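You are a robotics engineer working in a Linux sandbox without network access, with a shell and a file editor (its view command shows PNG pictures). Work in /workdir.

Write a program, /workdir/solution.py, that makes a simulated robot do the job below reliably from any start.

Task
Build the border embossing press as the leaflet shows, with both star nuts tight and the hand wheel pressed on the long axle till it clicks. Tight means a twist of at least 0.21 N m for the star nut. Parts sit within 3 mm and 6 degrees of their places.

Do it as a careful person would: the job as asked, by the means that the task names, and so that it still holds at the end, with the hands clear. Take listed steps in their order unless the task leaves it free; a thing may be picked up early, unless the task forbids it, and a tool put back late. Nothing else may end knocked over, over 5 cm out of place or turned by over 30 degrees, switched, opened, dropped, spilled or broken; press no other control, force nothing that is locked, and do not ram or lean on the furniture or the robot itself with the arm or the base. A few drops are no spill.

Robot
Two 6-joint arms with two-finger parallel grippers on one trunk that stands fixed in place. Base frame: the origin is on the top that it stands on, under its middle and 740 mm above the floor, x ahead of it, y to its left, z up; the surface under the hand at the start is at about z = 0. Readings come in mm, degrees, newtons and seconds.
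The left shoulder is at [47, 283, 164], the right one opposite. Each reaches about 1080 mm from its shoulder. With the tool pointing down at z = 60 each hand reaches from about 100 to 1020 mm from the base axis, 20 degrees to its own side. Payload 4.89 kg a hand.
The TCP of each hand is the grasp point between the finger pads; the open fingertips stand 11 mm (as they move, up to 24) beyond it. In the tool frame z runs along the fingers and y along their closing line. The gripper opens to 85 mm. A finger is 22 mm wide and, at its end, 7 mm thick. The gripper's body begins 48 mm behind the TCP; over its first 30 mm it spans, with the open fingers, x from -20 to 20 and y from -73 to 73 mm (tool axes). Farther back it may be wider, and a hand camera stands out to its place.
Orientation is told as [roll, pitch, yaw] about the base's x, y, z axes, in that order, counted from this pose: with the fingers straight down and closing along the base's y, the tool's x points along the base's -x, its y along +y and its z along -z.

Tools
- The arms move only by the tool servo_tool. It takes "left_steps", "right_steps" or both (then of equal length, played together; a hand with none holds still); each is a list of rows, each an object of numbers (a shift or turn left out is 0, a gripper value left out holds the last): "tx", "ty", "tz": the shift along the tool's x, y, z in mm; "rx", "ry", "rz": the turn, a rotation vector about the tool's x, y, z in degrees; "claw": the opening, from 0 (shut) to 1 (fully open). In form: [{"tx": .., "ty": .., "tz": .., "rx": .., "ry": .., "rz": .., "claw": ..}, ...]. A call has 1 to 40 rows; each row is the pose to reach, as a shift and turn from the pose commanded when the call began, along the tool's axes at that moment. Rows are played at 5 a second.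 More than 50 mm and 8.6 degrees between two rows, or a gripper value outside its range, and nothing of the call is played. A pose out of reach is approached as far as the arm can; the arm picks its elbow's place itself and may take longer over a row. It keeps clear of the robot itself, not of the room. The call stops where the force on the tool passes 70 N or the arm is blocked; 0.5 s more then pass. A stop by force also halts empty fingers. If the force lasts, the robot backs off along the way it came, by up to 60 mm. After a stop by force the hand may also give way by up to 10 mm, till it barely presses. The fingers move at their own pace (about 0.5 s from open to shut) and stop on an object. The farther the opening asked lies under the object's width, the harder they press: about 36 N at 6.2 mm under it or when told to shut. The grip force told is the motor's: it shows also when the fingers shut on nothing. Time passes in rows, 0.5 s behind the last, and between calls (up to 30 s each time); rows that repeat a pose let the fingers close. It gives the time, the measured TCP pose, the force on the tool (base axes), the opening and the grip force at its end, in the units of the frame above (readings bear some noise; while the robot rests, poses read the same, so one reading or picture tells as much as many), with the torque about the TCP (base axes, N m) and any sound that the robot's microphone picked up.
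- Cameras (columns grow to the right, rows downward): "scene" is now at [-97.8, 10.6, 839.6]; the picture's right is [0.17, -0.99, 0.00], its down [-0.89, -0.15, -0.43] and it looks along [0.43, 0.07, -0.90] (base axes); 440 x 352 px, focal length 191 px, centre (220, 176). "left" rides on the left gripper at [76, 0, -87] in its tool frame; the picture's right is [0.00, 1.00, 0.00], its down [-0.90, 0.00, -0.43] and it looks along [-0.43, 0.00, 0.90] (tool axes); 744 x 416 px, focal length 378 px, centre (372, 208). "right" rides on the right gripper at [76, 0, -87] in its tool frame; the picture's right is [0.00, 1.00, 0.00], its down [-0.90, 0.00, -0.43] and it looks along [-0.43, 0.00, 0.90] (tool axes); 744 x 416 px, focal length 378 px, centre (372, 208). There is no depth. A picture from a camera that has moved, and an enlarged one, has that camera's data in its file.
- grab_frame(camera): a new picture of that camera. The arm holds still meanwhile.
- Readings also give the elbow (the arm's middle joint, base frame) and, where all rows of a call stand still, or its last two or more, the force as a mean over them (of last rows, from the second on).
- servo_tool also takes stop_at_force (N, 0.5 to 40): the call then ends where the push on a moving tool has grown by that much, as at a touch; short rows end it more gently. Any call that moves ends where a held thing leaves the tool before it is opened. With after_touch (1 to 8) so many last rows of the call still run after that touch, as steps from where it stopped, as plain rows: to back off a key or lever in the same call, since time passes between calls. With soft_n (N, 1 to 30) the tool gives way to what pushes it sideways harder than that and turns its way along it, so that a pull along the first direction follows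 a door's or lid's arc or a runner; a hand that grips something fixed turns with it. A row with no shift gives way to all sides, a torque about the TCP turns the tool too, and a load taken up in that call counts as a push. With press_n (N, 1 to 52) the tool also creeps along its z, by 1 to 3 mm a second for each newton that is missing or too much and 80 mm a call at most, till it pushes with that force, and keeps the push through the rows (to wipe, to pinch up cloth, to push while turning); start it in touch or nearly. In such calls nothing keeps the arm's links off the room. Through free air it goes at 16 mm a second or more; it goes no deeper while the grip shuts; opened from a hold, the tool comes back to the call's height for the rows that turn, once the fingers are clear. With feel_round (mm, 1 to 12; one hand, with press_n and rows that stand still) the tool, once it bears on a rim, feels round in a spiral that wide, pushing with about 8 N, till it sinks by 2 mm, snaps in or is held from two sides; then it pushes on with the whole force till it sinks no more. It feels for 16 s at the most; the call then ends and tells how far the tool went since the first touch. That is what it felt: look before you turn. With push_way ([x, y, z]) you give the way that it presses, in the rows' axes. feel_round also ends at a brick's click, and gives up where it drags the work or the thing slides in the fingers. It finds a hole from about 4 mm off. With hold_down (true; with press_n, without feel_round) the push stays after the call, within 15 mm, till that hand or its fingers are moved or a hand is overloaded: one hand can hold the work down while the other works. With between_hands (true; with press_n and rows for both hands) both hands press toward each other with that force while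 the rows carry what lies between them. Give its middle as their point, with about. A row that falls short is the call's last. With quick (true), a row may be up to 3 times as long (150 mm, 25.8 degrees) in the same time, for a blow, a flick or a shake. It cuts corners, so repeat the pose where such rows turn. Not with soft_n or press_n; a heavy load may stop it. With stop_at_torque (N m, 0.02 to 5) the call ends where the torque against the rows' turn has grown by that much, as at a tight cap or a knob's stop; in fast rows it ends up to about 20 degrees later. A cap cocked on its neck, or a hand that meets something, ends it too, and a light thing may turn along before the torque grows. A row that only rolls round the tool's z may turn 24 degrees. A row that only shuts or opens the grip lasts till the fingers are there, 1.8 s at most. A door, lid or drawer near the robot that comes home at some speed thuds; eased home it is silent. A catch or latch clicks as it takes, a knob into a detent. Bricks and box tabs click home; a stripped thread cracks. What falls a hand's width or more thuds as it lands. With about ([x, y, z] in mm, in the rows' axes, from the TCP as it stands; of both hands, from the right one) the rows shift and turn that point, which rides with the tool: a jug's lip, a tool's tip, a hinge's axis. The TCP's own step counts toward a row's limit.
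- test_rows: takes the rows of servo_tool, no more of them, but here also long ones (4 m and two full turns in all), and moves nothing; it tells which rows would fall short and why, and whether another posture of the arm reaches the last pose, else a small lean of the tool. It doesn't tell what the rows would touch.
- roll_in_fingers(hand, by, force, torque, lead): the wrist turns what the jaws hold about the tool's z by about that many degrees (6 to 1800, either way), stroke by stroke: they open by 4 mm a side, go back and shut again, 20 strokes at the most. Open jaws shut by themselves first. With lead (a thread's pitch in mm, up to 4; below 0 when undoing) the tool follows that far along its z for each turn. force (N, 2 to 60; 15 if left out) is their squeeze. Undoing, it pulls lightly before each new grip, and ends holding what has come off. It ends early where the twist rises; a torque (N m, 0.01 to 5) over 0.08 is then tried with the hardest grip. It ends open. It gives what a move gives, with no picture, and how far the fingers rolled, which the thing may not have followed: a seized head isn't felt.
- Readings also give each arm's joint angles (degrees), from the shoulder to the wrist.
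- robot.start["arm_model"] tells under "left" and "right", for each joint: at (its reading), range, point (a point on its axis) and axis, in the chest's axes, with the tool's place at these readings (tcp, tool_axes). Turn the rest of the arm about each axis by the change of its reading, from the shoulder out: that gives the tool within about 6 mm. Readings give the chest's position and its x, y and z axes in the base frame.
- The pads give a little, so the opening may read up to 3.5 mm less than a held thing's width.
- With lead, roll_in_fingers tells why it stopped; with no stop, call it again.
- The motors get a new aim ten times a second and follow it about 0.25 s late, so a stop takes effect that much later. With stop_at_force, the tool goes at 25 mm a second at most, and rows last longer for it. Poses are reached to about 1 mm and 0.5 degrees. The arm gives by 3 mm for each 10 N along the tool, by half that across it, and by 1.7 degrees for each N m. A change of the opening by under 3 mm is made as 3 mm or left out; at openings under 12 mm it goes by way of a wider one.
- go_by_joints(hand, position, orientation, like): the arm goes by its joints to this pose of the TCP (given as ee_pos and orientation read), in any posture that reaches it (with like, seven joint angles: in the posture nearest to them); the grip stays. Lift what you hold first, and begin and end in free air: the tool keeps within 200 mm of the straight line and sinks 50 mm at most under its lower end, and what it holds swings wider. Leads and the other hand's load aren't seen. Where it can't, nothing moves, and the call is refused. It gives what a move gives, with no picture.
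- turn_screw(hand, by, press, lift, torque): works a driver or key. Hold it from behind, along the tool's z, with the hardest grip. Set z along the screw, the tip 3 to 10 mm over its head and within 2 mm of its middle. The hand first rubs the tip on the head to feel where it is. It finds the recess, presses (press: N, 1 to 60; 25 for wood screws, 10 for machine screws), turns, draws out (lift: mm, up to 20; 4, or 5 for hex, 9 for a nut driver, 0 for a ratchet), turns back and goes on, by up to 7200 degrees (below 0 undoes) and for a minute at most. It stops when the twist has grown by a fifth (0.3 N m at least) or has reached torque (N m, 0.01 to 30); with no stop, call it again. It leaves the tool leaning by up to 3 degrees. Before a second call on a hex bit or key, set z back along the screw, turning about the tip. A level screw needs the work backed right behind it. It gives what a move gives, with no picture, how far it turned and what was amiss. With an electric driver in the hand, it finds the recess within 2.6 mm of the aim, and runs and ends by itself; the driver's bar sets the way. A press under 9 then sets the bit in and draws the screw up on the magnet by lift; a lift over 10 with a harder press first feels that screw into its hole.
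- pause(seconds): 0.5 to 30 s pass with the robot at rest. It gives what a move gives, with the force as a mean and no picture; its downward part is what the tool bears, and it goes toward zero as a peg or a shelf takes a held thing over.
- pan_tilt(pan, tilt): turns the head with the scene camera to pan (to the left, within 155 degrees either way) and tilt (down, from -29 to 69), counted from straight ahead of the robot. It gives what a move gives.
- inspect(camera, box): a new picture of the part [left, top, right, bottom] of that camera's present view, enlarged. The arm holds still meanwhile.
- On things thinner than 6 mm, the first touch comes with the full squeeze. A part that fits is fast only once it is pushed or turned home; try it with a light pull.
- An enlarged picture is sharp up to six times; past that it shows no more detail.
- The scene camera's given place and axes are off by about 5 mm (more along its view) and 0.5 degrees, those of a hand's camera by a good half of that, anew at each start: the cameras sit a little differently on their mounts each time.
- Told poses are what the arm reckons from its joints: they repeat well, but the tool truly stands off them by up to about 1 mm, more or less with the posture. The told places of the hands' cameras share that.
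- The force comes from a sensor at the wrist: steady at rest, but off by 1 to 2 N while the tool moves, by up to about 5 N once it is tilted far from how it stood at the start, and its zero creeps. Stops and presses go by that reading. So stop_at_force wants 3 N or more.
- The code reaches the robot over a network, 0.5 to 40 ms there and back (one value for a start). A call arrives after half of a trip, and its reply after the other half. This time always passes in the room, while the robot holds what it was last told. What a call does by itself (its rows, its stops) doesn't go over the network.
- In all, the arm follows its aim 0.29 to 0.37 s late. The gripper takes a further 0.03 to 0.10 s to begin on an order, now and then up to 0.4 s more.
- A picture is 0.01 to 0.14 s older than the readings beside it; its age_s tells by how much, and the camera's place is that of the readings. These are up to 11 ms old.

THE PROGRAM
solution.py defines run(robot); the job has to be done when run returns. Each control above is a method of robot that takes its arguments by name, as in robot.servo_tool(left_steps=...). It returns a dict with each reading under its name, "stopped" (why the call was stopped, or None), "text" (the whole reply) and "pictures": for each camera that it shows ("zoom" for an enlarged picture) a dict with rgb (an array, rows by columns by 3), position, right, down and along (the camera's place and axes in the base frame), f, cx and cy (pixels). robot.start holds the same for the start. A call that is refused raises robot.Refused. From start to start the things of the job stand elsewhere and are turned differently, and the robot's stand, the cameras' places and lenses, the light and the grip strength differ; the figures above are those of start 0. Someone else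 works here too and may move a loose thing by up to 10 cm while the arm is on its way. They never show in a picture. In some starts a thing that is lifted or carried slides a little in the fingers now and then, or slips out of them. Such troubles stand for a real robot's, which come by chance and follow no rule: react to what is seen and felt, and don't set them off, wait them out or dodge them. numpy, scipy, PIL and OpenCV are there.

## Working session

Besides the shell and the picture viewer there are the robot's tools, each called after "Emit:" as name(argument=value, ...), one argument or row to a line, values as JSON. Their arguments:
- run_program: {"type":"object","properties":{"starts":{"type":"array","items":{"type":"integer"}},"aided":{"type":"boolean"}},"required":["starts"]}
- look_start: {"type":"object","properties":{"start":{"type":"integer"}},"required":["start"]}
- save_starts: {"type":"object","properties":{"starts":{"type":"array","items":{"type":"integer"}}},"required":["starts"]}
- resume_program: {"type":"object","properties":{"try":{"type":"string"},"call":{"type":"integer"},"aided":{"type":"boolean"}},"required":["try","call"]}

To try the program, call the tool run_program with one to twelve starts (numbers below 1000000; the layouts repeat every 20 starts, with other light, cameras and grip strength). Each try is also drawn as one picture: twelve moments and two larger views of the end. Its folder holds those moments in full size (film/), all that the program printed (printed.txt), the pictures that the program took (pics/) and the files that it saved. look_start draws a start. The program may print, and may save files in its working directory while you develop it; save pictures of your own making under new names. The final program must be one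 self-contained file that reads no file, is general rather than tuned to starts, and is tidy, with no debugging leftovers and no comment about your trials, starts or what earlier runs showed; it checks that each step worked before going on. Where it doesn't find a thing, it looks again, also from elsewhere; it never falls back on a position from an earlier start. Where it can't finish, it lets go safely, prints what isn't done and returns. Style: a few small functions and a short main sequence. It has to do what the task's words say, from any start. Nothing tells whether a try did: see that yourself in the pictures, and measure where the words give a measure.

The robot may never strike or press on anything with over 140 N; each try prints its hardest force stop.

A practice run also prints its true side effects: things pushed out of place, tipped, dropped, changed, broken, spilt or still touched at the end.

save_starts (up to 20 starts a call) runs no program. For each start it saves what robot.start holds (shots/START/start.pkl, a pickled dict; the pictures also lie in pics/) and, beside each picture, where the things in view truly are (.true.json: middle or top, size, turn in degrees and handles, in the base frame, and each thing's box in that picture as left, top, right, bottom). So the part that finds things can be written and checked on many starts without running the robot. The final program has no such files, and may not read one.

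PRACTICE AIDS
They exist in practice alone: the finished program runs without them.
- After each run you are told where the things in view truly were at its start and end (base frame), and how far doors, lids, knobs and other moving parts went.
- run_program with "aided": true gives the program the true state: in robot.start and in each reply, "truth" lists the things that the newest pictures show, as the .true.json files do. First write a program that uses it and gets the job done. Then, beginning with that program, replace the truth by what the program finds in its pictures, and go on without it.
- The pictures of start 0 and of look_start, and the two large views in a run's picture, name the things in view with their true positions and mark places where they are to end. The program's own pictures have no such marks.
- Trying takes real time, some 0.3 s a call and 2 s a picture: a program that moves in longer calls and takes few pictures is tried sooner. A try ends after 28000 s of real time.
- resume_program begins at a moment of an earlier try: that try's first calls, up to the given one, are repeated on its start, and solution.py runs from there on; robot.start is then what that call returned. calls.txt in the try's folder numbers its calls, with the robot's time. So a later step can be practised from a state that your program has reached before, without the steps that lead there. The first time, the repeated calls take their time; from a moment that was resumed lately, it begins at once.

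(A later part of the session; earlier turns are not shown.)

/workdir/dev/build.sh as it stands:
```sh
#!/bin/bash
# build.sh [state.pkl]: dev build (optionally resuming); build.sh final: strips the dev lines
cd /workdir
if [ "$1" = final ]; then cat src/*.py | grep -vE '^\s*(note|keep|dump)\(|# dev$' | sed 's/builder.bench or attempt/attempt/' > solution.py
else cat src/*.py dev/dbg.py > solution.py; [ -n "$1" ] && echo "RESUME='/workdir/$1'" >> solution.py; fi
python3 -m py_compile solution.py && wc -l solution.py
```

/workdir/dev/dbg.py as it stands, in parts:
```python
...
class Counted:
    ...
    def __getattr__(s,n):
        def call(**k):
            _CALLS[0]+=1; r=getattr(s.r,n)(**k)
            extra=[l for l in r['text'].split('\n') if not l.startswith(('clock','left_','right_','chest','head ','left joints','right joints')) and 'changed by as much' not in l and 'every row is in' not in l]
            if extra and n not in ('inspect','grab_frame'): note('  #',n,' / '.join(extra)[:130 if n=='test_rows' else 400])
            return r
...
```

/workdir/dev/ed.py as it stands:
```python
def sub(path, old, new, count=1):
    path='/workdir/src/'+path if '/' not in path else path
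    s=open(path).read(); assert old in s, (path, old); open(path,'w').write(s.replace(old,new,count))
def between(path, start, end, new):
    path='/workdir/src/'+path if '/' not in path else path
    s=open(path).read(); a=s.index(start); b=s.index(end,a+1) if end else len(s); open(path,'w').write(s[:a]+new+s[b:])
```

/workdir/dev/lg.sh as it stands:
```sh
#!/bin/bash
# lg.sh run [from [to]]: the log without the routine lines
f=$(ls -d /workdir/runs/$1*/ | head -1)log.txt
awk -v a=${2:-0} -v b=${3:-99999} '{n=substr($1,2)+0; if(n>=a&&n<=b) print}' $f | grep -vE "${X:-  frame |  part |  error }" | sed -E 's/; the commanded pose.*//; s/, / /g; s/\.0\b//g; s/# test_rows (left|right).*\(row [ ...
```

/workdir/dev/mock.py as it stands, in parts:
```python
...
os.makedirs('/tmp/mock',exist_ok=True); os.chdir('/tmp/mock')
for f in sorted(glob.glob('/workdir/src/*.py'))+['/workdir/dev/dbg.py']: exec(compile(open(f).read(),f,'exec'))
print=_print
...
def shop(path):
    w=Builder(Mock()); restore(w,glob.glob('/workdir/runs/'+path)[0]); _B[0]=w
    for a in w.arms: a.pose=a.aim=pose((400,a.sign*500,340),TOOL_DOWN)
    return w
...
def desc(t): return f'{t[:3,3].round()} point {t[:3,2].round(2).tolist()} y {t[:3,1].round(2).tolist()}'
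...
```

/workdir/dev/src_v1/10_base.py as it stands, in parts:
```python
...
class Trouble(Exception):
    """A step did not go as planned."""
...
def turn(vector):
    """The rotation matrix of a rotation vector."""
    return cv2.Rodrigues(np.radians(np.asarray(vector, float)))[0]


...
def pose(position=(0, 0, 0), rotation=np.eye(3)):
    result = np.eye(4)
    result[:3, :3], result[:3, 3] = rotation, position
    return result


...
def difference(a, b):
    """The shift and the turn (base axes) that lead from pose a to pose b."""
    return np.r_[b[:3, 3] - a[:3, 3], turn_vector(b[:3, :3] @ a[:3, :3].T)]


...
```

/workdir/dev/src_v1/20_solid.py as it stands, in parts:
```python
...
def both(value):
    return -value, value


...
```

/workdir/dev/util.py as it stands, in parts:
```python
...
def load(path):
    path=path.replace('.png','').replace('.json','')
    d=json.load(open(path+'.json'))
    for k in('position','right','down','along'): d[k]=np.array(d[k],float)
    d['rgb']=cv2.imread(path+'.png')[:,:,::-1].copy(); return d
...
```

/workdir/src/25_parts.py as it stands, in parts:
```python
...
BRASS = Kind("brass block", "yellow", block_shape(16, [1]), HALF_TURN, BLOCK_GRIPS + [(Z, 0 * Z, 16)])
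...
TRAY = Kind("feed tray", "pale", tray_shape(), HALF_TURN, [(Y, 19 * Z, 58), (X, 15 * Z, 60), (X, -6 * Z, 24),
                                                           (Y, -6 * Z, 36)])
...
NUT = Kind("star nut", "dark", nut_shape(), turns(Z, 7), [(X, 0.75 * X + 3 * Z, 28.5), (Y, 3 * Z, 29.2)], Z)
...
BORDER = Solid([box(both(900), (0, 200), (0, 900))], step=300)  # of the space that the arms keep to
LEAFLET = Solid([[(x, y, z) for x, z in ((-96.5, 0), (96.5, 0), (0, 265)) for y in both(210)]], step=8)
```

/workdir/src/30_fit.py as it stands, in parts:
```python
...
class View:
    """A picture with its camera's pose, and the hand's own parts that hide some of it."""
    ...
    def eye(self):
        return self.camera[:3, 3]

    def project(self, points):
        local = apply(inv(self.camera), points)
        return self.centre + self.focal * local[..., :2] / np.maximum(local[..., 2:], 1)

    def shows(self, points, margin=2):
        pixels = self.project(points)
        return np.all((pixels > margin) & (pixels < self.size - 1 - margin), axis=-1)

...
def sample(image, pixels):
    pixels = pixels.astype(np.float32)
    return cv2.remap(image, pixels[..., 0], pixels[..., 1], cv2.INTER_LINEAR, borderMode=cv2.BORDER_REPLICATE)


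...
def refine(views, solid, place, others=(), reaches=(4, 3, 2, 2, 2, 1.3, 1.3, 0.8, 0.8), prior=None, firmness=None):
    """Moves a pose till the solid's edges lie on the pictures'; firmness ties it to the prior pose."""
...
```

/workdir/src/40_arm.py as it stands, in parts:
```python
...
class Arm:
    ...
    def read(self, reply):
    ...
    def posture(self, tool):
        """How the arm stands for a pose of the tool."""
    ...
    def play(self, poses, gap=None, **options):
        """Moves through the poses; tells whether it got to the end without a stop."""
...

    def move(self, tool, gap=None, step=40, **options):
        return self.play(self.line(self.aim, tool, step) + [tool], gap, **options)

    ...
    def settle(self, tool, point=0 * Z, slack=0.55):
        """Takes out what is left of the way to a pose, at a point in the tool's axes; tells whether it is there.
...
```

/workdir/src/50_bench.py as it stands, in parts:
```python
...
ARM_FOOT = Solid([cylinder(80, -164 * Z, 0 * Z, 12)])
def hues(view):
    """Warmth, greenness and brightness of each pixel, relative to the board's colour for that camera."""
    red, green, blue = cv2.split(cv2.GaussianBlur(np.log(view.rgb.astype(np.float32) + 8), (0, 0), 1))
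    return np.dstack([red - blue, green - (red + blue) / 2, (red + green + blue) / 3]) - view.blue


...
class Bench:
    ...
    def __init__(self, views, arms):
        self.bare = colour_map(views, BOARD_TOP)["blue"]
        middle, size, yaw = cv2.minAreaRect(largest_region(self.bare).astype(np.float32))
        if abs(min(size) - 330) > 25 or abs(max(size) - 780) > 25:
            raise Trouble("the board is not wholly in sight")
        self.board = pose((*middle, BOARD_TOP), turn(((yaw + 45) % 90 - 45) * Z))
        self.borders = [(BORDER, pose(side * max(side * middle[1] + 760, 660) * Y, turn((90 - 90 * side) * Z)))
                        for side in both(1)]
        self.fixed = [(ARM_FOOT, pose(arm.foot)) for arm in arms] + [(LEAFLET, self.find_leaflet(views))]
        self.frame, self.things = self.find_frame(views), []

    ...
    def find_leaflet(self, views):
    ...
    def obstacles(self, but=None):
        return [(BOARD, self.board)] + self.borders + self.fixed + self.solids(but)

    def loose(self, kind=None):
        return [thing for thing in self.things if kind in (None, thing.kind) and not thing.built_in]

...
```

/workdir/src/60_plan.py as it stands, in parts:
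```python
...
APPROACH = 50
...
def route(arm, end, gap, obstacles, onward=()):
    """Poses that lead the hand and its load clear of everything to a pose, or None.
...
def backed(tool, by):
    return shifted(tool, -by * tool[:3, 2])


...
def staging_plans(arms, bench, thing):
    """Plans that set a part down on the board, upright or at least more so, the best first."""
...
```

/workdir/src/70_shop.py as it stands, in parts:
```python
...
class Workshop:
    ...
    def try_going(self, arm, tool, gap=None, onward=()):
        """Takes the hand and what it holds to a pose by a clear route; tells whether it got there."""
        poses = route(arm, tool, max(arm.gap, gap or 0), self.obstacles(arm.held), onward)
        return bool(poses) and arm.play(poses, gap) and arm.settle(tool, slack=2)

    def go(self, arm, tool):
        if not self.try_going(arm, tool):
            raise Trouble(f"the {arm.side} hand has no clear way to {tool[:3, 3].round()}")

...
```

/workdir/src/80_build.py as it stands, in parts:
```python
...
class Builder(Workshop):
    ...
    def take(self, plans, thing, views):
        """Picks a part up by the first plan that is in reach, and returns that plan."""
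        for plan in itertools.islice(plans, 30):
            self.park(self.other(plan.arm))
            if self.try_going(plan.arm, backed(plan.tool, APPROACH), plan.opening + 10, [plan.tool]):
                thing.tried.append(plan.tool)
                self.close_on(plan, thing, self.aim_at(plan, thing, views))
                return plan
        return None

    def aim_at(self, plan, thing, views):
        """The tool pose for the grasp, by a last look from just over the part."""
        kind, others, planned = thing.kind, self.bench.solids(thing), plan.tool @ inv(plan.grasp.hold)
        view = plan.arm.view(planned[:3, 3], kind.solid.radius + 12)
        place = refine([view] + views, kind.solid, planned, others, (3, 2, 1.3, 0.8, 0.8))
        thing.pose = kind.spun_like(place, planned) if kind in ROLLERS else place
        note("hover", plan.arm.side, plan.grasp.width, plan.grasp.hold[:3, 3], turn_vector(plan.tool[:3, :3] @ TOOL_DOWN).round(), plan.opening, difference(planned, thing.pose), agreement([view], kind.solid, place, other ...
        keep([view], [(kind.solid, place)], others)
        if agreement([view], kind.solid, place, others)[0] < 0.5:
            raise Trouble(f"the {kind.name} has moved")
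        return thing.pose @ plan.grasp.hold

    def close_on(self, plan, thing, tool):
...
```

View /workdir/view/a.png

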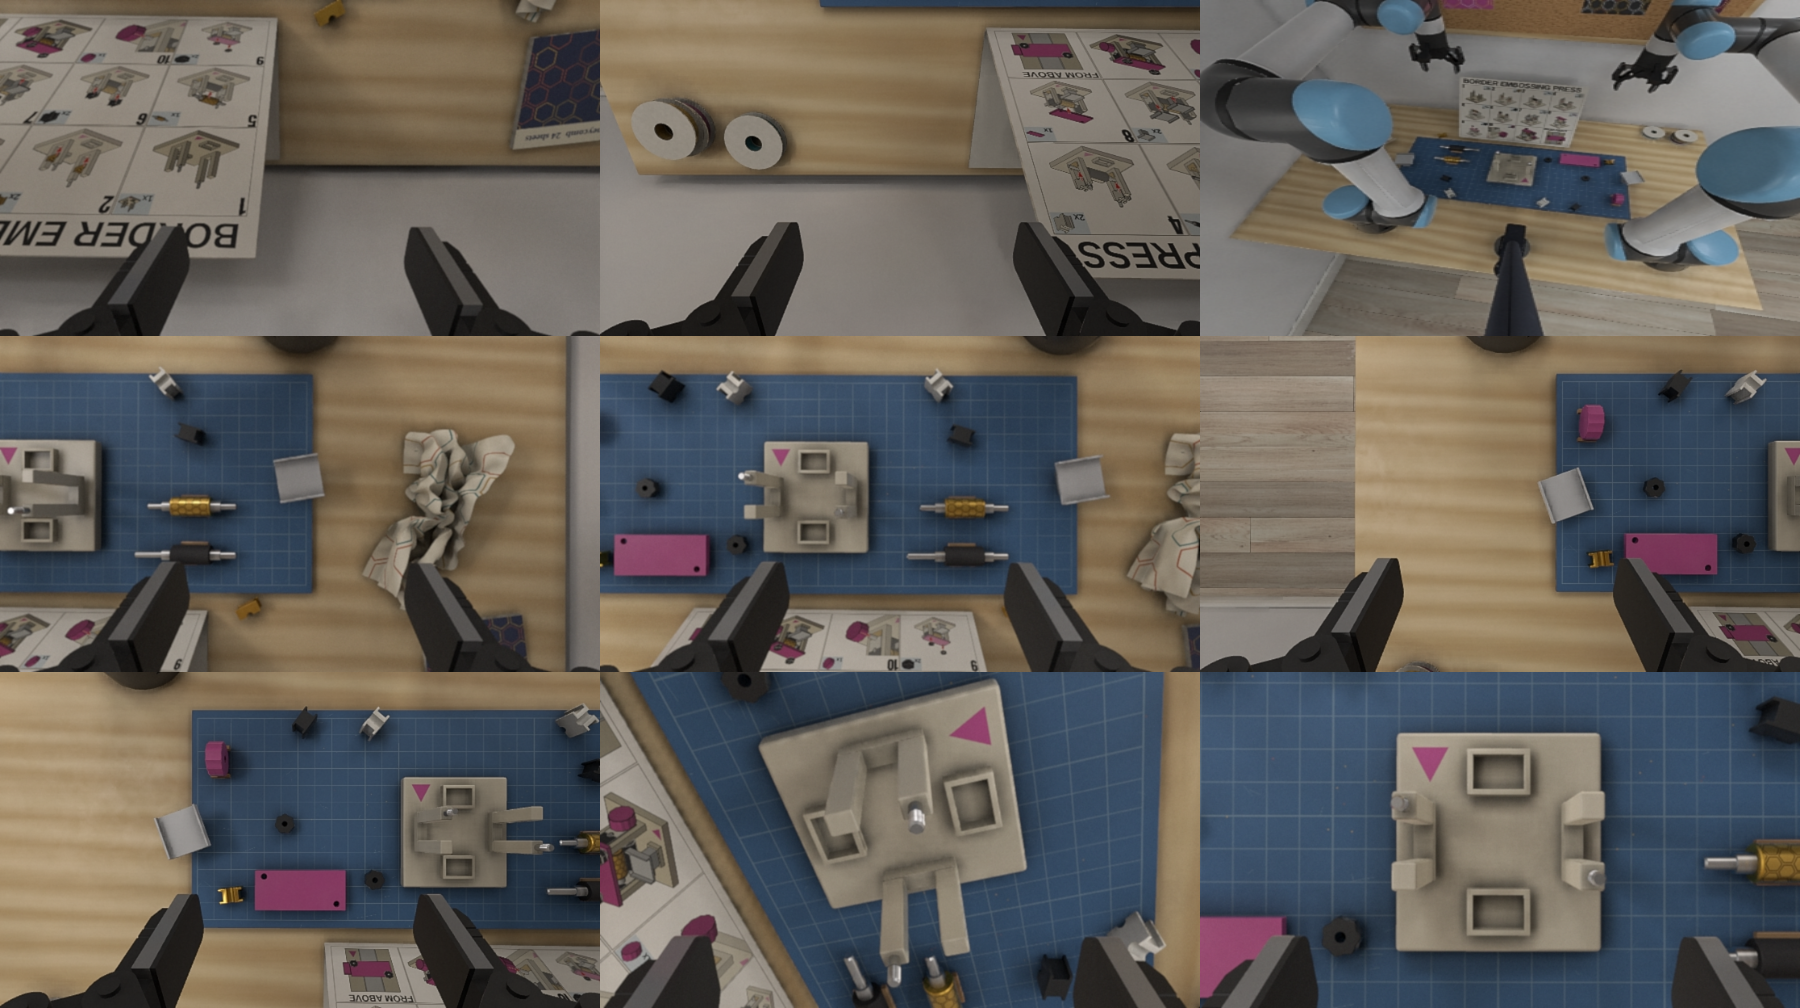

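```bash
cd /workdir && cat > dev/t_wall.py <<'E'
exec(open('/workdir/dev/mock.py').read())
import json
for n in range(20):
    st=pickle.load(open(f'/workdir/shots/{n}/start.pkl','rb'))
    tr={}
    for f in glob.glob(f'/workdir/shots/{n}/pics/*.true.json'):
        for t in json.load(open(f))['things']: tr[t['name']]=t
    lf=tr.get('press leaflet'); out=[]
    for side in ('left','right','scene'):
        v=View(st['pictures'][side],np.eye(4),[],np.zeros(3))
        G=np.mgrid[500:900:1,-700:900:4].transpose(1,2,0).astype(float)
        P=np.dstack([G,G[...,:1]*0]); h=sample(hues(v).astype(np.float32),v.project(P)); sh=v.shows(P)
        wood=(h[...,0]>0.42)&sh
        xs=[G[np.flatnonzero(wood[:,j]).max(),j,0] for j in range(G.shape[1]) if wood[:,j].sum()>20 and sh[min(399,np.flatnonzero(wood[:,j]).max()+10),j]]
        out.append(np.percentile(xs,[50,75]).round() if xs else None)
    print(n,lf['centre'],lf['yaw'],[ (k,tr[k]['centre']) for k in tr if 'board' in k or 'mat' in k],out)
E
OMP_NUM_THREADS=1 python3 dev/t_wall.py; python3 - <<'E'
import json,glob
names={}
for n in range(20):
    for f in glob.glob(f'/workdir/shots/{n}/pics/*.true.json'):
        for t in json.load(open(f))['things']: names.setdefault(t['name'],[]).append((n,t['centre'],t['size']))
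for k,v in names.items(): print(k,len(v),v[0])
E
```

```text
0 [624.0, 102.0, 133.0] -91.0 [] [array([713., 715.]), array([728., 730.]), array([717., 724.])]
1 [633.0, -15.0, 133.0] -90.0 [('blue project board', [335.0, 0.0, 9.0])] [array([702., 710.]), array([718., 728.]), array([700., 702.])]
2 [621.0, 71.0, 133.0] -91.0 [] [array([720., 721.]), array([727., 728.]), array([672., 700.])]
3 [674.0, 98.0, 133.0] -88.0 [] [array([754., 756.]), array([796., 868.]), None]
4 [677.0, -38.0, 133.0] -90.0 [] [array([745., 751.]), array([765., 773.]), array([756., 758.])]
5 [665.0, -40.0, 133.0] -90.0 [('blue project board', [385.0, 0.0, 9.0])] [array([752., 759.]), array([775., 775.]), array([759., 761.])]
6 [672.0, 62.0, 133.0] -90.0 [] [array([860., 861.]), array([729., 729.]), None]
7 [619.0, 154.0, 133.0] -89.0 [('blue project board', [335.0, 200.0, 9.0])] [None, array([899., 899.]), None]
8 [671.0, 159.0, 133.0] -89.0 [('blue project board', [385.0, 150.0, 9.0])] [None, array([764., 772.]), array([596., 598.])]
9 [669.0, 68.0, 133.0] -91.0 [] [array([774., 775.]), array([775., 775.]), array([761., 763.])]
10 [621.0, 204.0, 133.0] -88.0 [('blue project board', [335.0, 150.0, 9.0])] [None, array([706., 719.]), array([533., 534.])]
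11 [677.0, 139.0, 133.0] -90.0 [] [array([754., 761.]), array([767., 774.]), None]
12 [678.0, 13.0, 133.0] -90.0 [] [array([760., 762.]), array([777., 777.]), array([762., 764.])]
13 [678.0, -120.0, 133.0] -88.0 [('blue project board', [385.0, -100.0, 9.0])] [None, None, None]
14 [683.0, 96.0, 133.0] -90.0 [] [array([754., 759.]), array([775., 778.]), array([701., 710.])]
15 [673.0, 95.0, 133.0] -91.0 [] [array([756., 762.]), array([759., 760.]), array([741., 750.])]
16 [675.0, 18.0, 133.0] -89.0 [('blue project board', [385.0, 50.0, 9.0])] [array([751., 757.]), array([774., 776.]), array([754., 757.])]
17 [672.0, -13.0, 133.0] -93.0 [('blue project board', [385.0, 50.0, 9.0])] [array([778., 779.]), array([768., 776.]), array([769., 770.])]
18 [680.0, -40.0, 133.0] -90.0 [] [array([760., 762.]), array([758., 764.]), array([759., 764.])]
19 [673.0, 126.0, 133.0] -87.0 [('blue project board', [385.0, 100.0, 9.0])] [array([763., 765.]), array([773., 781.]), array([767., 770.])]Traceback (most recent call last):
  File "<stdin>", line 5, in <module>
KeyError: 'size'
```

```bash
cd /workdir && cat > dev/t_wall2.py <<'E'
exec(open('/workdir/dev/mock.py').read())
for path,kind in (('023_start2/state_1.pkl',BRASS),('023_start7/state_9.pkl',TRAY),('023_start15/state_12.pkl',NUT)):
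    w=shop(path); b=w.bench; print(path,b.board[:3,3])
    for t in b.loose(kind):
        print(' thing',t.pose[:3,3],t.pose[:3,2].round(2).tolist())
        for pl in itertools.islice(staging_plans(w.arms,b,t),2):
            print('  ',pl.arm.side,desc(pl.tool)); print(pl.arm.posture(backed(pl.tool,50)).wrist[:,0]-b.board[0,3])
E
OMP_NUM_THREADS=1 python3 dev/t_wall2.py; dev/lg.sh 023_start2 70 86; dev/lg.sh 023_start7 360 374; X='  frame |  error |leant' dev/lg.sh 023_start15 420 531
```

```text
023_start2/state_1.pkl [340.  51.   9.]
 thing [522.8 345.5  10.2] [0.89, 0.46, 0.01]
   left [539. 354.  29.] point [-0.62, -0.32, -0.71] y [-0.46, 0.89, -0.0]
[336.9 380.4 395.9 394.4 310.2 294.4 278.5]
   left [539. 354.  29.] point [-0.62, -0.32, -0.71] y [-0.46, 0.89, -0.0]
[336.9 380.4 395.9 394.4 310.2 294.4 278.5]
023_start7/state_9.pkl [335.2 198.6   9. ]
 thing [ 417.  -180.3   31.4] [-0.01, -0.01, 1.0]
   right [ 417. -180.   60.] point [0.01, 0.01, -1.0] y [-0.08, 1.0, 0.0]
[ 80.1  79.6  79.5  98.9 -16.7   0.7  18.2]
   right [ 417. -180.   60.] point [0.01, 0.01, -1.0] y [-0.08, 1.0, 0.0]
[ 80.1  79.6  79.5  98.9 -16.7   0.7  18.2]
023_start15/state_12.pkl [386.6 101.    9. ]
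 thing [ 360.9 -109.    19.7] [0.65, -0.16, 0.74]
   right [ 370. -112.   39.] point [-0.2, 0.06, -0.98] y [0.22, 0.98, 0.02]
[ 28.2  42.2  47.2  60.6 -49.5 -25.6  -1.8]
   right [ 370. -112.   37.] point [-0.2, 0.06, -0.98] y [0.22, 0.98, 0.02]
[ 27.8  41.8  46.8  60.2 -49.9 -26.   -2.1]
[74] found white block 0.75 [194 226.2 23] [0 0 41]
[80] examined brass block 2 0.8 [0.4 0.2 -0.8]
[82]   # servo_tool the left wrist leant on something up to 48 N / stops so far: 1 / stopped in row 21 (left hand): the arm was blocked (hand on something outside)
[84]   # servo_tool the left wrist leant on something up to 64 N / stops so far: 2 / stopped in row 3 (left hand): the arm was blocked (hand on something outside)
[86]   # servo_tool the left wrist leant on something up to 76 N / stops so far: 3 / stopped in row 3 (left hand): the arm was blocked (hand on something outside)
[361] check black block [-0.4 0 -0.5 0.2 0.1 0] True
[361] SAVED 8 real 653 cpu 170
[370] examined feed tray 2 0.83 [1.5 -0.3 -3.2]
[372]   # servo_tool the left wrist leant on something up to 60 N / hardest press of base trunk or arm so far: 60 N / stops so far: 1 / stopped in row 12 (left hand): the arm was blocked (ha
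[374]   # servo_tool the left wrist leant on something up to 38 N / hardest press of base trunk or arm so far: 60 N / stops so far: 2 / stopped in row 3 (left hand): the arm was blocked (han
[427] examined feed tray 2 0.85 [-1.5 -0.2 -1.3]
[434] hover left 58 [0 0 25] [0 0 -60] 74 [0 0.1 -0.3 -0.4 -0.2 -0.1] [0.5 324.49]
[434] PRINT Hitch: the feed tray has moved.
[444] examined feed tray 2 0.89 [-0 -0.2 -0]
[451] hover left 58 [-2.1 0 26.7] [-8 -14 -59] 74 [0.1 0.1 -0.3 -0.3 -0.2 -0] [0.58 355.88]
[453] down [-0.8 -0.8 0.4 -0.1 0.4 0.3] [0.1 0.2 1.4] None
[454] shut 57.9 [0.6 1.2 3.4]
[463]   part [-1.2 -1.5 0.4 -0 0.5 -0.1] [[0.9 319.01] [0.77 297.68]]
[468]   part [-0.1 0 -0.1 -0.1 0.1 0.1] [[0.89 317.97] [0.76 281.41]]
[469] in None [0.3 -0 -0.5 0.1 0.2 -0.2] [1.2 -0.9 0.3]
[473]   part [0.2 0.1 -0.4 -0.1 -0 -0.2] [[0.9 313.11] [0.77 353.35]]
[473] check feed tray [0.2 0.1 -0.4 -0.1 -0 -0.2] True
[473] SAVED 10 real 836 cpu 268
[482] examined star nut 2 0.76 [0.8 -0.8 -1]
[482] examined top plate 2 0.81 [0.9 -0.7 -2.8]
[485] hover right 58 [0 0 12] [-1 -1 90] 74 [-0 -0 0.2 0 0.3 -0] [0.84 376.92]
[487] down [-1 0.2 -0.3 0.3 0 0.3] [-0.1 -0.1 0.1] None
[488] shut 57.9 [-0.3 -0.4 0.2]
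[496]   part [-1.1 0.4 0.4 -0.1 0.5 0.2] [[0.87 246.01] [0.92 291.53]]
[501]   part [-0.1 0.2 -0.4 -0.2 0.1 -0] [[0.86 247.78] [0.94 298.46]]
[503] in None [0.3 0.3 0 -0 0.1 0.2] [0.3 0.1 -0.9]
[507]   part [0.2 0 0.1 -0.1 -0 0.2] [[0.91 316.73] [0.94 306.63]]
[507] check top plate [0.2 0 0.1 -0.1 -0 0.2] True
[507] SAVED 11 real 870 cpu 275
[515] examined star nut 2 0.82 [-0.2 0 0.4]
[521] hover left 28.5 [0.8 0 19.6] [2 1 -42] 44.5 [0.1 0.1 -0.1 0.2 -0.7 0] [0.42 126.28]
[521] PRINT Hitch: the star nut has moved.
[529] examined star nut 2 0.83 [-0.3 -1.3 0.6]
```

```bash
cd /workdir && python3 - <<'E'
import cv2,numpy as np
ims=[cv2.imread(f'runs/023_start15/k{n}.jpg') for n in (434,521)]
cv2.imwrite('view/a.png',np.hstack(ims))
E
for s in 21 7 15; do grep -h hover runs/023_start$s/log.txt | sed -E 's/.*\[([0-9.]+), ([0-9.]+)\]$/\1/' | tr '\n' ' '; echo; done
```

```text
0.88 0.85 0.72 0.6 0.78 0.75 0.94 0.94 0.89 0.84 0.55 0.74 0.84 0.81 0.78 0.85 
0.94 0.88 0.78 0.9 0.81 0.8 0.68 0.82 0.93 0.6 0.84 0.77 0.58 0.85 0.75 0.89 
0.82 0.95 0.96 0.64 0.87 0.95 0.63 0.85 0.92 0.91 0.75 0.5 0.58 0.84 0.42 0.76 0.65 0.86 0.75 
```

View /workdir/view/a.png

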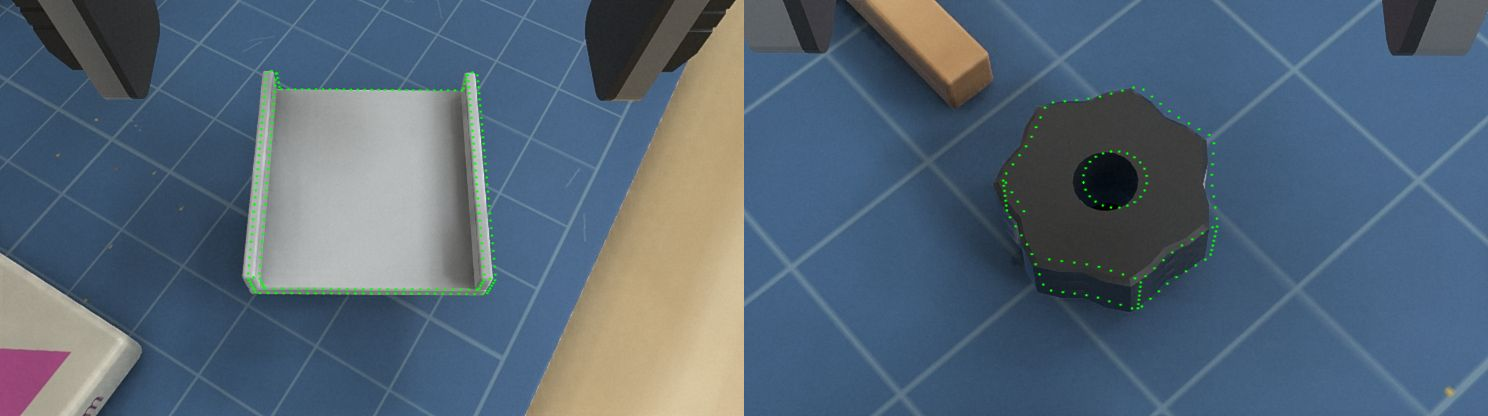

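```bash
cd /workdir && python3 - <<'E'
exec(open('dev/ed.py').read())
between('50_bench.py',"        self.borders = [","        self.frame, self.things",'''        leaflet = self.find_leaflet(views)
        self.fixed = [(ARM_FOOT, pose(arm.foot)) for arm in arms] + [(LEAFLET, leaflet)]
        self.borders = [(BORDER, pose(side * max(side * middle[1] + 760, 660) * Y, turn((90 - 90 * side) * Z)))
                        for side in both(1)] + [(BORDER, pose((leaflet[0, 3] + 90) * X, turn(-90 * Z)))]
''')
between('70_shop.py',"        poses = route(arm, tool","    def go(self",'''        poses = route(arm, tool, max(arm.gap, gap or 0), self.obstacles(arm.held), onward)
        if poses:
            arm.travel(poses, gap)
        return bool(poses) and arm.settle(tool, slack=2)

''')
sub('40_arm.py',"    def move(self, tool,",'''    def travel(self, poses, gap):
        """Moves through poses in free air; if something is in the way after all, it backs off the way it came."""
        way = [self.aim] + poses
        if not self.play(poses, gap):
            reached = np.argmin([np.linalg.norm(difference(self.pose, tool)) for tool in way])
            for tool in way[:max(reached, 1)][::-1][:3]:
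                self.move(tool, step=20)
            raise Trouble(f"the {self.side} arm has met something on its way")

    def move(self, tool,''')
sub('80_build.py','''            if self.try_going(plan.arm, backed(plan.tool, APPROACH), plan.opening + 10, [plan.tool]):
                thing.tried.append(plan.tool)
                self.close_on(plan, thing, self.aim_at(plan, thing, views))
                return plan
''','''            thing.tried.append(plan.tool)
            if self.try_going(plan.arm, backed(plan.tool, APPROACH), plan.opening + 10, [plan.tool]):
                self.close_on(plan, thing, self.aim_at(plan, thing, views))
                return plan
            thing.tried.pop()
''')
sub('80_build.py','''(3, 2, 1.3, 0.8, 0.8))
        thing.pose''','''(3, 2, 1.3, 0.8, 0.8))
        place = refine([view], kind.solid, place, others, (2, 2, 1.3, 0.8, 0.8), place, 2 * np.eye(6))
        thing.pose''')
sub('/workdir/dev/dbg.py',"'left joints','right joints'","'left joints','right joints','hardest press','stops so far'")
E
dev/build.sh
```

```text
1774 solution.py
```

Emit:
run_program(
  starts=[22,27,35,23,25,26],
)

```text
start 22: the program ran to its end; ended at 328 s after 193 calls; force stops 0; side effects: none; picture: runs/024_start22/film.png
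truly, at the start (base frame, mm): brass block middle [522.0, 346.0, 11.0], turned 28.0 degrees; brass block middle [448.0, -277.0, 17.0], turned 7.0 degrees; white block middle [198.0, -68.0, 24.0], turned 49.0 degrees; black block middle [265.0, 261.0, 22.0], turned -17.0 degrees; rubber roller middle [440.0, 256.0, 24.0], turned 180.0 degrees; pattern roller middle [370.0, 265.0, 24.0], turned -180.0 degrees; top plate middle [440.0, -175.0, 21.0], turned -90.0 degrees; feed tray middle [356.0, -336.0, 34.0], turned -70.0 degrees; feed tray middle [331.0, 420.0, 34.0], turned 10.0 degrees; hand wheel middle [251.0, -294.0, 32.0], turned -141.0 degrees; star nut middle [425.0, -66.0, 17.0], turned 100.0 degrees; press leaflet middle [621.0, 71.0, 133.0], turned -91.0 degrees; press frame middle [355.0, 50.0, 70.0], turned -90.0 degrees; blue project board middle [335.0, 50.0, 9.0], turned -90.0 degrees; teal ribbon reel middle [670.0, -450.0, 10.0], turned 90.0 degrees
truly, at the end (base frame, mm): brass block middle [522.0, 346.0, 11.0], turned 28.0 degrees; white block middle [193.0, 227.0, 24.0], turned -49.0 degrees; white block middle [198.0, -68.0, 24.0], turned 49.0 degrees; black block middle [265.0, 261.0, 22.0], turned -17.0 degrees; rubber roller middle [440.0, 256.0, 24.0], turned 180.0 degrees; pattern roller middle [370.0, 265.0, 24.0], turned -180.0 degrees; top plate middle [440.0, -175.0, 21.0], turned -90.0 degrees; feed tray middle [356.0, -336.0, 34.0], turned -70.0 degrees; feed tray middle [331.0, 420.0, 34.0], turned 10.0 degrees; hand wheel middle [251.0, -294.0, 32.0], turned -141.0 degrees; star nut middle [343.0, -198.0, 17.0], turned 89.0 degrees; napkin middle [381.0, 611.0, 27.0], its own corners [[279.0, 717.0, 45.0], [317.0, 580.0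, 0.0], [472.0, 515.0, 8.0], [531.0, 596.0, 15.0]], 23% lying open; gold ribbon reel middle [646.0, -554.0, 30.0], turned 90.0 degrees; pink ribbon reel middle [650.0, -550.0, 10.0], turned 90.0 degrees; teal ribbon reel middle [670.0, -450.0, 10.0], turned 90.0 degrees; patterned paper pad middle [615.0, 690.0, 5.0], turned -83.0 degrees
Hitch: the brass block can't be taken as it lies.
Hitch: the brass block can't be taken as it lies.
Hitch: the brass block can't be taken as it lies.
Hitch: the brass block can't be taken as it lies.
Hitch: the brass block can't be taken as it lies.
Hitch: the brass block can't be taken as it lies.
Hitch: the brass block can't be taken as it lies.
Hitch: the brass block can't be taken as it lies.
Not done: brass block, rubber roller, white block, white block, pattern roller, black block, black block, feed tray, feed tray, top plate, star nut, star nut, hand wheel

start 27: the program ran to its end; ended at 1398 s after 646 calls; force stops 1, the hardest at 70 N; side effects: none; picture: runs/024_start27/film.png
truly, at the start (base frame, mm): brass block middle [290.0, 335.0, 17.0], turned -93.0 degrees; brass block middle [324.0, -158.0, 17.0], turned 71.0 degrees; white block middle [219.0, 82.0, 24.0], turned 46.0 degrees; black block middle [188.0, -229.0, 13.0], turned 34.0 degrees; rubber roller middle [440.0, 406.0, 24.0], turned 180.0 degrees; pattern roller middle [370.0, 415.0, 24.0], turned -180.0 degrees; top plate middle [440.0, -25.0, 21.0], turned -90.0 degrees; feed tray middle [417.0, -182.0, 34.0], turned 95.0 degrees; feed tray middle [543.0, 521.0, 21.0], turned -79.0 degrees; hand wheel middle [251.0, -144.0, 32.0], turned -141.0 degrees; star nut middle [377.0, 87.0, 17.0], turned -157.0 degrees;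 star nut middle [328.0, -108.0, 17.0], turned 176.0 degrees; press frame middle [355.0, 200.0, 70.0], turned -90.0 degrees; press leaflet middle [619.0, 154.0, 133.0], turned -89.0 degrees; blue project board middle [335.0, 200.0, 9.0], turned -90.0 degrees; napkin middle [381.0, 761.0, 27.0], its own corners [[279.0, 867.0, 45.0], [317.0, 730.0, 0.0], [472.0, 665.0, 8.0], [531.0, 746.0, 15.0]], 23% lying open
truly, at the end (base frame, mm): brass block middle [355.0, 254.0, 47.0], turned 90.0 degrees; brass block middle [355.0, 148.0, 47.0], turned 90.0 degrees; white block middle [355.0, 147.0, 70.0], turned 90.0 degrees; white block middle [355.0, 254.0, 70.0], turned 90.0 degrees; black block middle [355.0, 253.0, 98.0], turned -90.0 degrees; black block middle [355.0, 148.0, 98.0], turned 91.0 degrees; rubber roller middle [355.0, 193.0, 55.0], turned -180.0 degrees; pattern roller middle [356.0, 200.0, 85.0], turned 180.0 degrees; top plate middle [355.0, 201.0, 116.0], turned -90.0 degrees; feed tray middle [305.0, 200.0, 52.0], turned 90.0 degrees; feed tray middle [404.0, 200.0, 52.0], turned -90.0 degrees; hand wheel middle [355.0, 124.0, 55.0], turned 0.0 degrees; star nut middle [375.0, 253.0, 128.0], turned -79.0 degrees; star nut middle [335.0, 147.0, 128.0], turned 156.0 degrees; napkin middle [381.0, 761.0, 27.0], its own corners [[279.0, 867.0, 45.0], [317.0, 730.0, 0.0], [472.0, 665.0, 8.0], [531.0, 746.0, 15.0]], 23% lying open; gold ribbon reel middle [646.0, -404.0, 30.0], turned 90.0 degrees
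Hitch: the white block has moved.
Hitch: the white block was not where it had been.
The press is built.

start 35: the program ran to its end; ended at 1445 s after 712 calls; force stops 1, the hardest at 70 N; side effects: none; picture: runs/024_start35/film.png
truly, at the start (base frame, mm): brass block middle [563.0, 393.0, 12.0], turned -11.0 degrees; white block middle [338.0, 437.0, 24.0], turned -161.0 degrees; white block middle [208.0, -75.0, 20.0], turned -51.0 degrees; black block middle [246.0, 310.0, 22.0], turned -66.0 degrees; black block middle [283.0, -127.0, 22.0], turned 8.0 degrees; rubber roller middle [490.0, 306.0, 24.0], turned 180.0 degrees; pattern roller middle [420.0, 315.0, 24.0], turned -180.0 degrees; top plate middle [490.0, -125.0, 21.0], turned -90.0 degrees; feed tray middle [481.0, -345.0, 24.0], turned -84.0 degrees; feed tray middle [487.0, 450.0, 34.0], turned -176.0 degrees; hand wheel middle [301.0, -244.0, 32.0], turned -141.0 degrees; star nut middle [435.0, -90.0, 17.0], turned -94.0 degrees; star nut middle [567.0, -159.0, 13.0], turned -90.0 degrees; press leaflet middle [673.0, 95.0, 133.0], turned -91.0 degrees; press frame middle [405.0, 100.0, 70.0], turned -90.0 degrees; blue project board middle [385.0, 100.0, 9.0], turned -90.0 degrees
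truly, at the end (base frame, mm): brass block middle [405.0, 47.0, 47.0], turned -90.0 degrees; white block middle [405.0, 154.0, 70.0], turned 90.0 degrees; white block middle [405.0, 47.0, 70.0], turned -89.0 degrees; black block middle [405.0, 154.0, 98.0], turned -90.0 degrees; black block middle [405.0, 48.0, 98.0], turned -89.0 degrees; rubber roller middle [405.0, 93.0, 55.0], turned -180.0 degrees; pattern roller middle [405.0, 101.0, 85.0], turned 0.0 degrees; top plate middle [405.0, 101.0, 116.0], turned -90.0 degrees; feed tray middle [355.0, 101.0, 52.0], turned 90.0 degrees; feed tray middle [455.0, 100.0, 52.0], turned 90.0 degrees; hand wheel middle [405.0, 24.0, 55.0], turned 1.0 degrees; star nut middle [385.0, 47.0, 128.0], turned -36.0 degrees; napkin middle [431.0, 661.0, 27.0], its own corners [[329.0, 767.0, 45.0], [367.0, 630.0, 0.0], [522.0, 565.0, 8.0], [581.0, 646.0, 15.0]], 23% lying open; gold ribbon reel middle [696.0, -504.0, 30.0], turned 90.0 degrees; pink ribbon reel middle [700.0, -500.0, 10.0], turned 90.0 degrees
Hitch: the brass block has slipped out of the fingers.
Hitch: the top plate has slipped out of the fingers.
The press is built.

start 23: the program ran to its end; ended at 1298 s after 612 calls; force stops 0; side effects: none; picture: runs/024_start23/film.png
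truly, at the start (base frame, mm): brass block middle [371.0, 363.0, 17.0], turned 33.0 degrees; brass block middle [394.0, -184.0, 17.0], turned 138.0 degrees; white block middle [302.0, 269.0, 24.0], turned -18.0 degrees; white block middle [237.0, -21.0, 24.0], turned 99.0 degrees; black block middle [237.0, 312.0, 22.0], turned -97.0 degrees; black block middle [282.0, -300.0, 19.0], turned -34.0 degrees; rubber roller middle [490.0, 306.0, 24.0], turned 180.0 degrees; pattern roller middle [420.0, 315.0, 24.0], turned -180.0 degrees; top plate middle [490.0, -125.0, 21.0], turned -90.0 degrees; feed tray middle [445.0, -245.0, 34.0], turned -90.0 degrees; feed tray middle [477.0, 444.0, 34.0], turned -132.0 degrees; hand wheel middle [301.0, -244.0, 32.0], turned -141.0 degrees; star nut middle [377.0, -53.0, 17.0], turned 37.0 degrees; star nut middle [379.0, -249.0, 17.0], turned 50.0 degrees; press leaflet middle [674.0, 98.0, 133.0], turned -88.0 degrees; press frame middle [405.0, 100.0, 70.0], turned -90.0 degrees
truly, at the end (base frame, mm): brass block middle [405.0, 154.0, 47.0], turned 90.0 degrees; brass block middle [404.0, 47.0, 47.0], turned 90.0 degrees; white block middle [405.0, 154.0, 70.0], turned -90.0 degrees; white block middle [404.0, 47.0, 70.0], turned 90.0 degrees; black block middle [405.0, 154.0, 98.0], turned -90.0 degrees; black block middle [404.0, 48.0, 98.0], turned -90.0 degrees; rubber roller middle [404.0, 93.0, 55.0], turned 179.0 degrees; pattern roller middle [405.0, 100.0, 85.0], turned 180.0 degrees; top plate middle [405.0, 101.0, 116.0], turned -90.0 degrees; feed tray middle [354.0, 101.0, 52.0], turned -90.0 degrees; feed tray middle [454.0, 100.0, 52.0], turned -90.0 degrees; hand wheel middle [404.0, 24.0, 55.0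], turned 0.0 degrees; star nut middle [424.0, 154.0, 128.0], turned 24.0 degrees; star nut middle [385.0, 48.0, 128.0], turned 72.0 degrees; napkin middle [431.0, 661.0, 27.0], its own corners [[329.0, 767.0, 45.0], [367.0, 630.0, 0.0], [522.0, 565.0, 8.0], [581.0, 646.0, 15.0]], 23% lying open; gold ribbon reel middle [696.0, -504.0, 30.0], turned 90.0 degrees
The press is built.

start 25: the program ran to its end; ended at 585 s after 358 calls; force stops 0; side effects: none; picture: runs/024_start25/film.png
truly, at the start (base frame, mm): brass block middle [524.0, 389.0, 17.0], turned 110.0 degrees; brass block middle [358.0, -200.0, 17.0], turned -9.0 degrees; white block middle [216.0, 148.0, 20.0], turned 80.0 degrees; white block middle [232.0, -137.0, 24.0], turned 127.0 degrees; black block middle [298.0, 350.0, 22.0], turned 39.0 degrees; black block middle [206.0, -373.0, 11.0], turned -4.0 degrees; rubber roller middle [490.0, 206.0, 24.0], turned 180.0 degrees; pattern roller middle [420.0, 215.0, 24.0], turned -180.0 degrees; top plate middle [490.0, -225.0, 21.0], turned -90.0 degrees; feed tray middle [546.0, -360.0, 34.0], turned -179.0 degrees; feed tray middle [388.0, 333.0, 34.0], turned -23.0 degrees; hand wheel middle [301.0, -344.0, 32.0], turned -141.0 degrees; star nut middle [529.0, -62.0, 17.0], turned 28.0 degrees; star nut middle [357.0, -308.0, 17.0], turned 146.0 degrees; press leaflet middle [665.0, -40.0, 133.0], turned -90.0 degrees; press frame middle [405.0, 0.0, 70.0], turned -90.0 degrees
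truly, at the end (base frame, mm): brass block middle [405.0, -53.0, 47.0], turned 90.0 degrees; white block middle [405.0, 53.0, 70.0], turned 90.0 degrees; black block middle [405.0, 53.0, 98.0], turned -90.0 degrees; black block middle [206.0, -373.0, 11.0], turned -2.0 degrees; rubber roller middle [406.0, -9.0, 55.0], turned 0.0 degrees; pattern roller middle [405.0, 0.0, 85.0], turned -180.0 degrees; top plate middle [490.0, -225.0, 21.0], turned -90.0 degrees; feed tray middle [546.0, -360.0, 34.0], turned -179.0 degrees; feed tray middle [388.0, 333.0, 34.0], turned -23.0 degrees; hand wheel middle [301.0, -344.0, 32.0], turned -144.0 degrees; star nut middle [529.0, -62.0, 17.0], turned 28.0 degrees; star nut middle [357.0, -308.0, 17.0], turned 146.0 degrees; napkin middle [431.0, 561.0, 27.0], its own corners [[329.0, 667.0, 45.0], [367.0, 530.0, 0.0], [522.0, 465.0, 8.0], [581.0, 546.0, 15.0]], 23% lying open; gold ribbon reel middle [696.0, -604.0, 30.0], turned 90.0 degrees
Hitch: the black block can't be taken as it lies.
Hitch: the black block can't be taken as it lies.
Hitch: the black block can't be taken as it lies.
Hitch: the black block can't be taken as it lies.
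Hitch: the black block can't be taken as it lies.
Hitch: the black block can't be taken as it lies.
Hitch: the black block can't be taken as it lies.
Not done: black block, feed tray, feed tray, top plate, star nut, star nut, hand wheel

start 26: the program ran to its end; ended at 1422 s after 657 calls; force stops 0; side effects: none; picture: runs/024_start26/film.png
truly, at the start (base frame, mm): brass block middle [345.0, 247.0, 17.0], turned 101.0 degrees; brass block middle [389.0, -198.0, 17.0], turned -20.0 degrees; white block middle [248.0, 215.0, 24.0], turned -106.0 degrees; white block middle [259.0, -62.0, 24.0], turned 76.0 degrees; black block middle [287.0, 339.0, 22.0], turned -126.0 degrees; black block middle [237.0, -399.0, 13.0], turned -140.0 degrees; rubber roller middle [490.0, 256.0, 24.0], turned 180.0 degrees; pattern roller middle [420.0, 265.0, 24.0], turned -180.0 degrees; top plate middle [490.0, -175.0, 21.0], turned -90.0 degrees; feed tray middle [399.0, -307.0, 34.0], turned -170.0 degrees; feed tray middle [495.0, 414.0, 34.0], turned 176.0 degrees; hand wheel middle [301.0, -294.0, 32.0], turned -141.0 degrees; star nut middle [528.0, -76.0, 17.0], turned 168.0 degrees; star nut middle [565.0, -217.0, 13.0], turned -108.0 degrees; press leaflet middle [672.0, 62.0, 133.0], turned -90.0 degrees; press frame middle [405.0, 50.0, 70.0], turned -90.0 degrees
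truly, at the end (base frame, mm): brass block middle [405.0, 104.0, 47.0], turned 90.0 degrees; brass block middle [405.0, -3.0, 47.0], turned -90.0 degrees; white block middle [405.0, 104.0, 70.0], turned -90.0 degrees; white block middle [405.0, -3.0, 70.0], turned 90.0 degrees; black block middle [405.0, 104.0, 98.0], turned -90.0 degrees; black block middle [405.0, -3.0, 98.0], turned 90.0 degrees; rubber roller middle [406.0, 43.0, 55.0], turned -180.0 degrees; pattern roller middle [405.0, 50.0, 85.0], turned -180.0 degrees; top plate middle [405.0, 50.0, 116.0], turned -90.0 degrees; feed tray middle [455.0, 51.0, 52.0], turned -90.0 degrees; feed tray middle [355.0, 51.0, 52.0], turned 90.0 degrees; hand wheel middle [406.0, -26.0, 55.0], turned 1.0 degrees; star nut middle [425.0, 103.0, 128.0], turned 135.0 degrees; star nut middle [385.0, -3.0, 128.0], turned -30.0 degrees; napkin middle [431.0, 611.0, 27.0], its own corners [[329.0, 717.0, 45.0], [367.0, 580.0, 0.0], [522.0, 515.0, 8.0], [581.0, 596.0, 15.0]], 23% lying open; gold ribbon reel middle [696.0, -554.0, 30.0], turned 90.0 degrees
Hitch: the black block has slipped out of the fingers.
Hitch: the black block has slipped out of the fingers.
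The press is built.
```

```bash
cd /workdir; grep -h "70 N\|passed" runs/024_start27/log.txt runs/024_start35/log.txt | cut -c1-300; dev/lg.sh 024_start22 76 120 | head -30; echo; dev/lg.sh 024_start25 290 320 | head -30
```

```text
[154]   # servo_tool stopped in row 1 (left hand): the force on the tool passed its limit at 70 N (the readings are from after the stop); the commanded pose is now the measured one
[319]   # servo_tool stopped in row 1 (left hand): the force on the tool passed its limit at 70 N (the readings are from after the stop); the commanded pose is now the measured one
[82] found black block 0.89 [195.2 -169.5 21.1] [0 -0 143]
[82] doubt [369.7 265.1 21.7] ['pattern roller'] 0.63
[90] found pattern roller 0.68 [371 265.1 21.9] [-0 24 -0]
[90] doubt [354.4 -332.4 36.5] ['white block' 'feed tray'] 0.65
[98] found feed tray 0.86 [355.9 -336.1 33.5] [1 -0 20]
[98] doubt [192.7 226.9 24.6] ['white block'] 0.62
[106] found white block 0.83 [193.4 227 23.5] [0 0 41]
[112] examined brass block 2 0.82 [0.3 0.2 0]
[112] PRINT Hitch: the brass block can't be taken as it lies.
[120] examined top plate 0 0 0
[120] examined brass block 2 0.94 [-0.2 0 -2.2]

[291] down [-0.7 0.2 0.5 0.3 0 0.4] [-0.7 0.4 -1.3] None
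[292] shut 21.3 [-0.4 0.4 -1.5]
[307] in None [-0.2 -0.4 -0.5 0.1 0.1 0.1] [-0.8 1 1]
[311] check black block [-0 -0.6 -0.6 -0 -0.2 0.1] True
[311] SAVED 7 real 739 cpu 187
[320] examined black block 2 0.86 [0.5 -0.1 -0.3]
[320] PRINT Hitch: the black block can't be taken as it lies.
```

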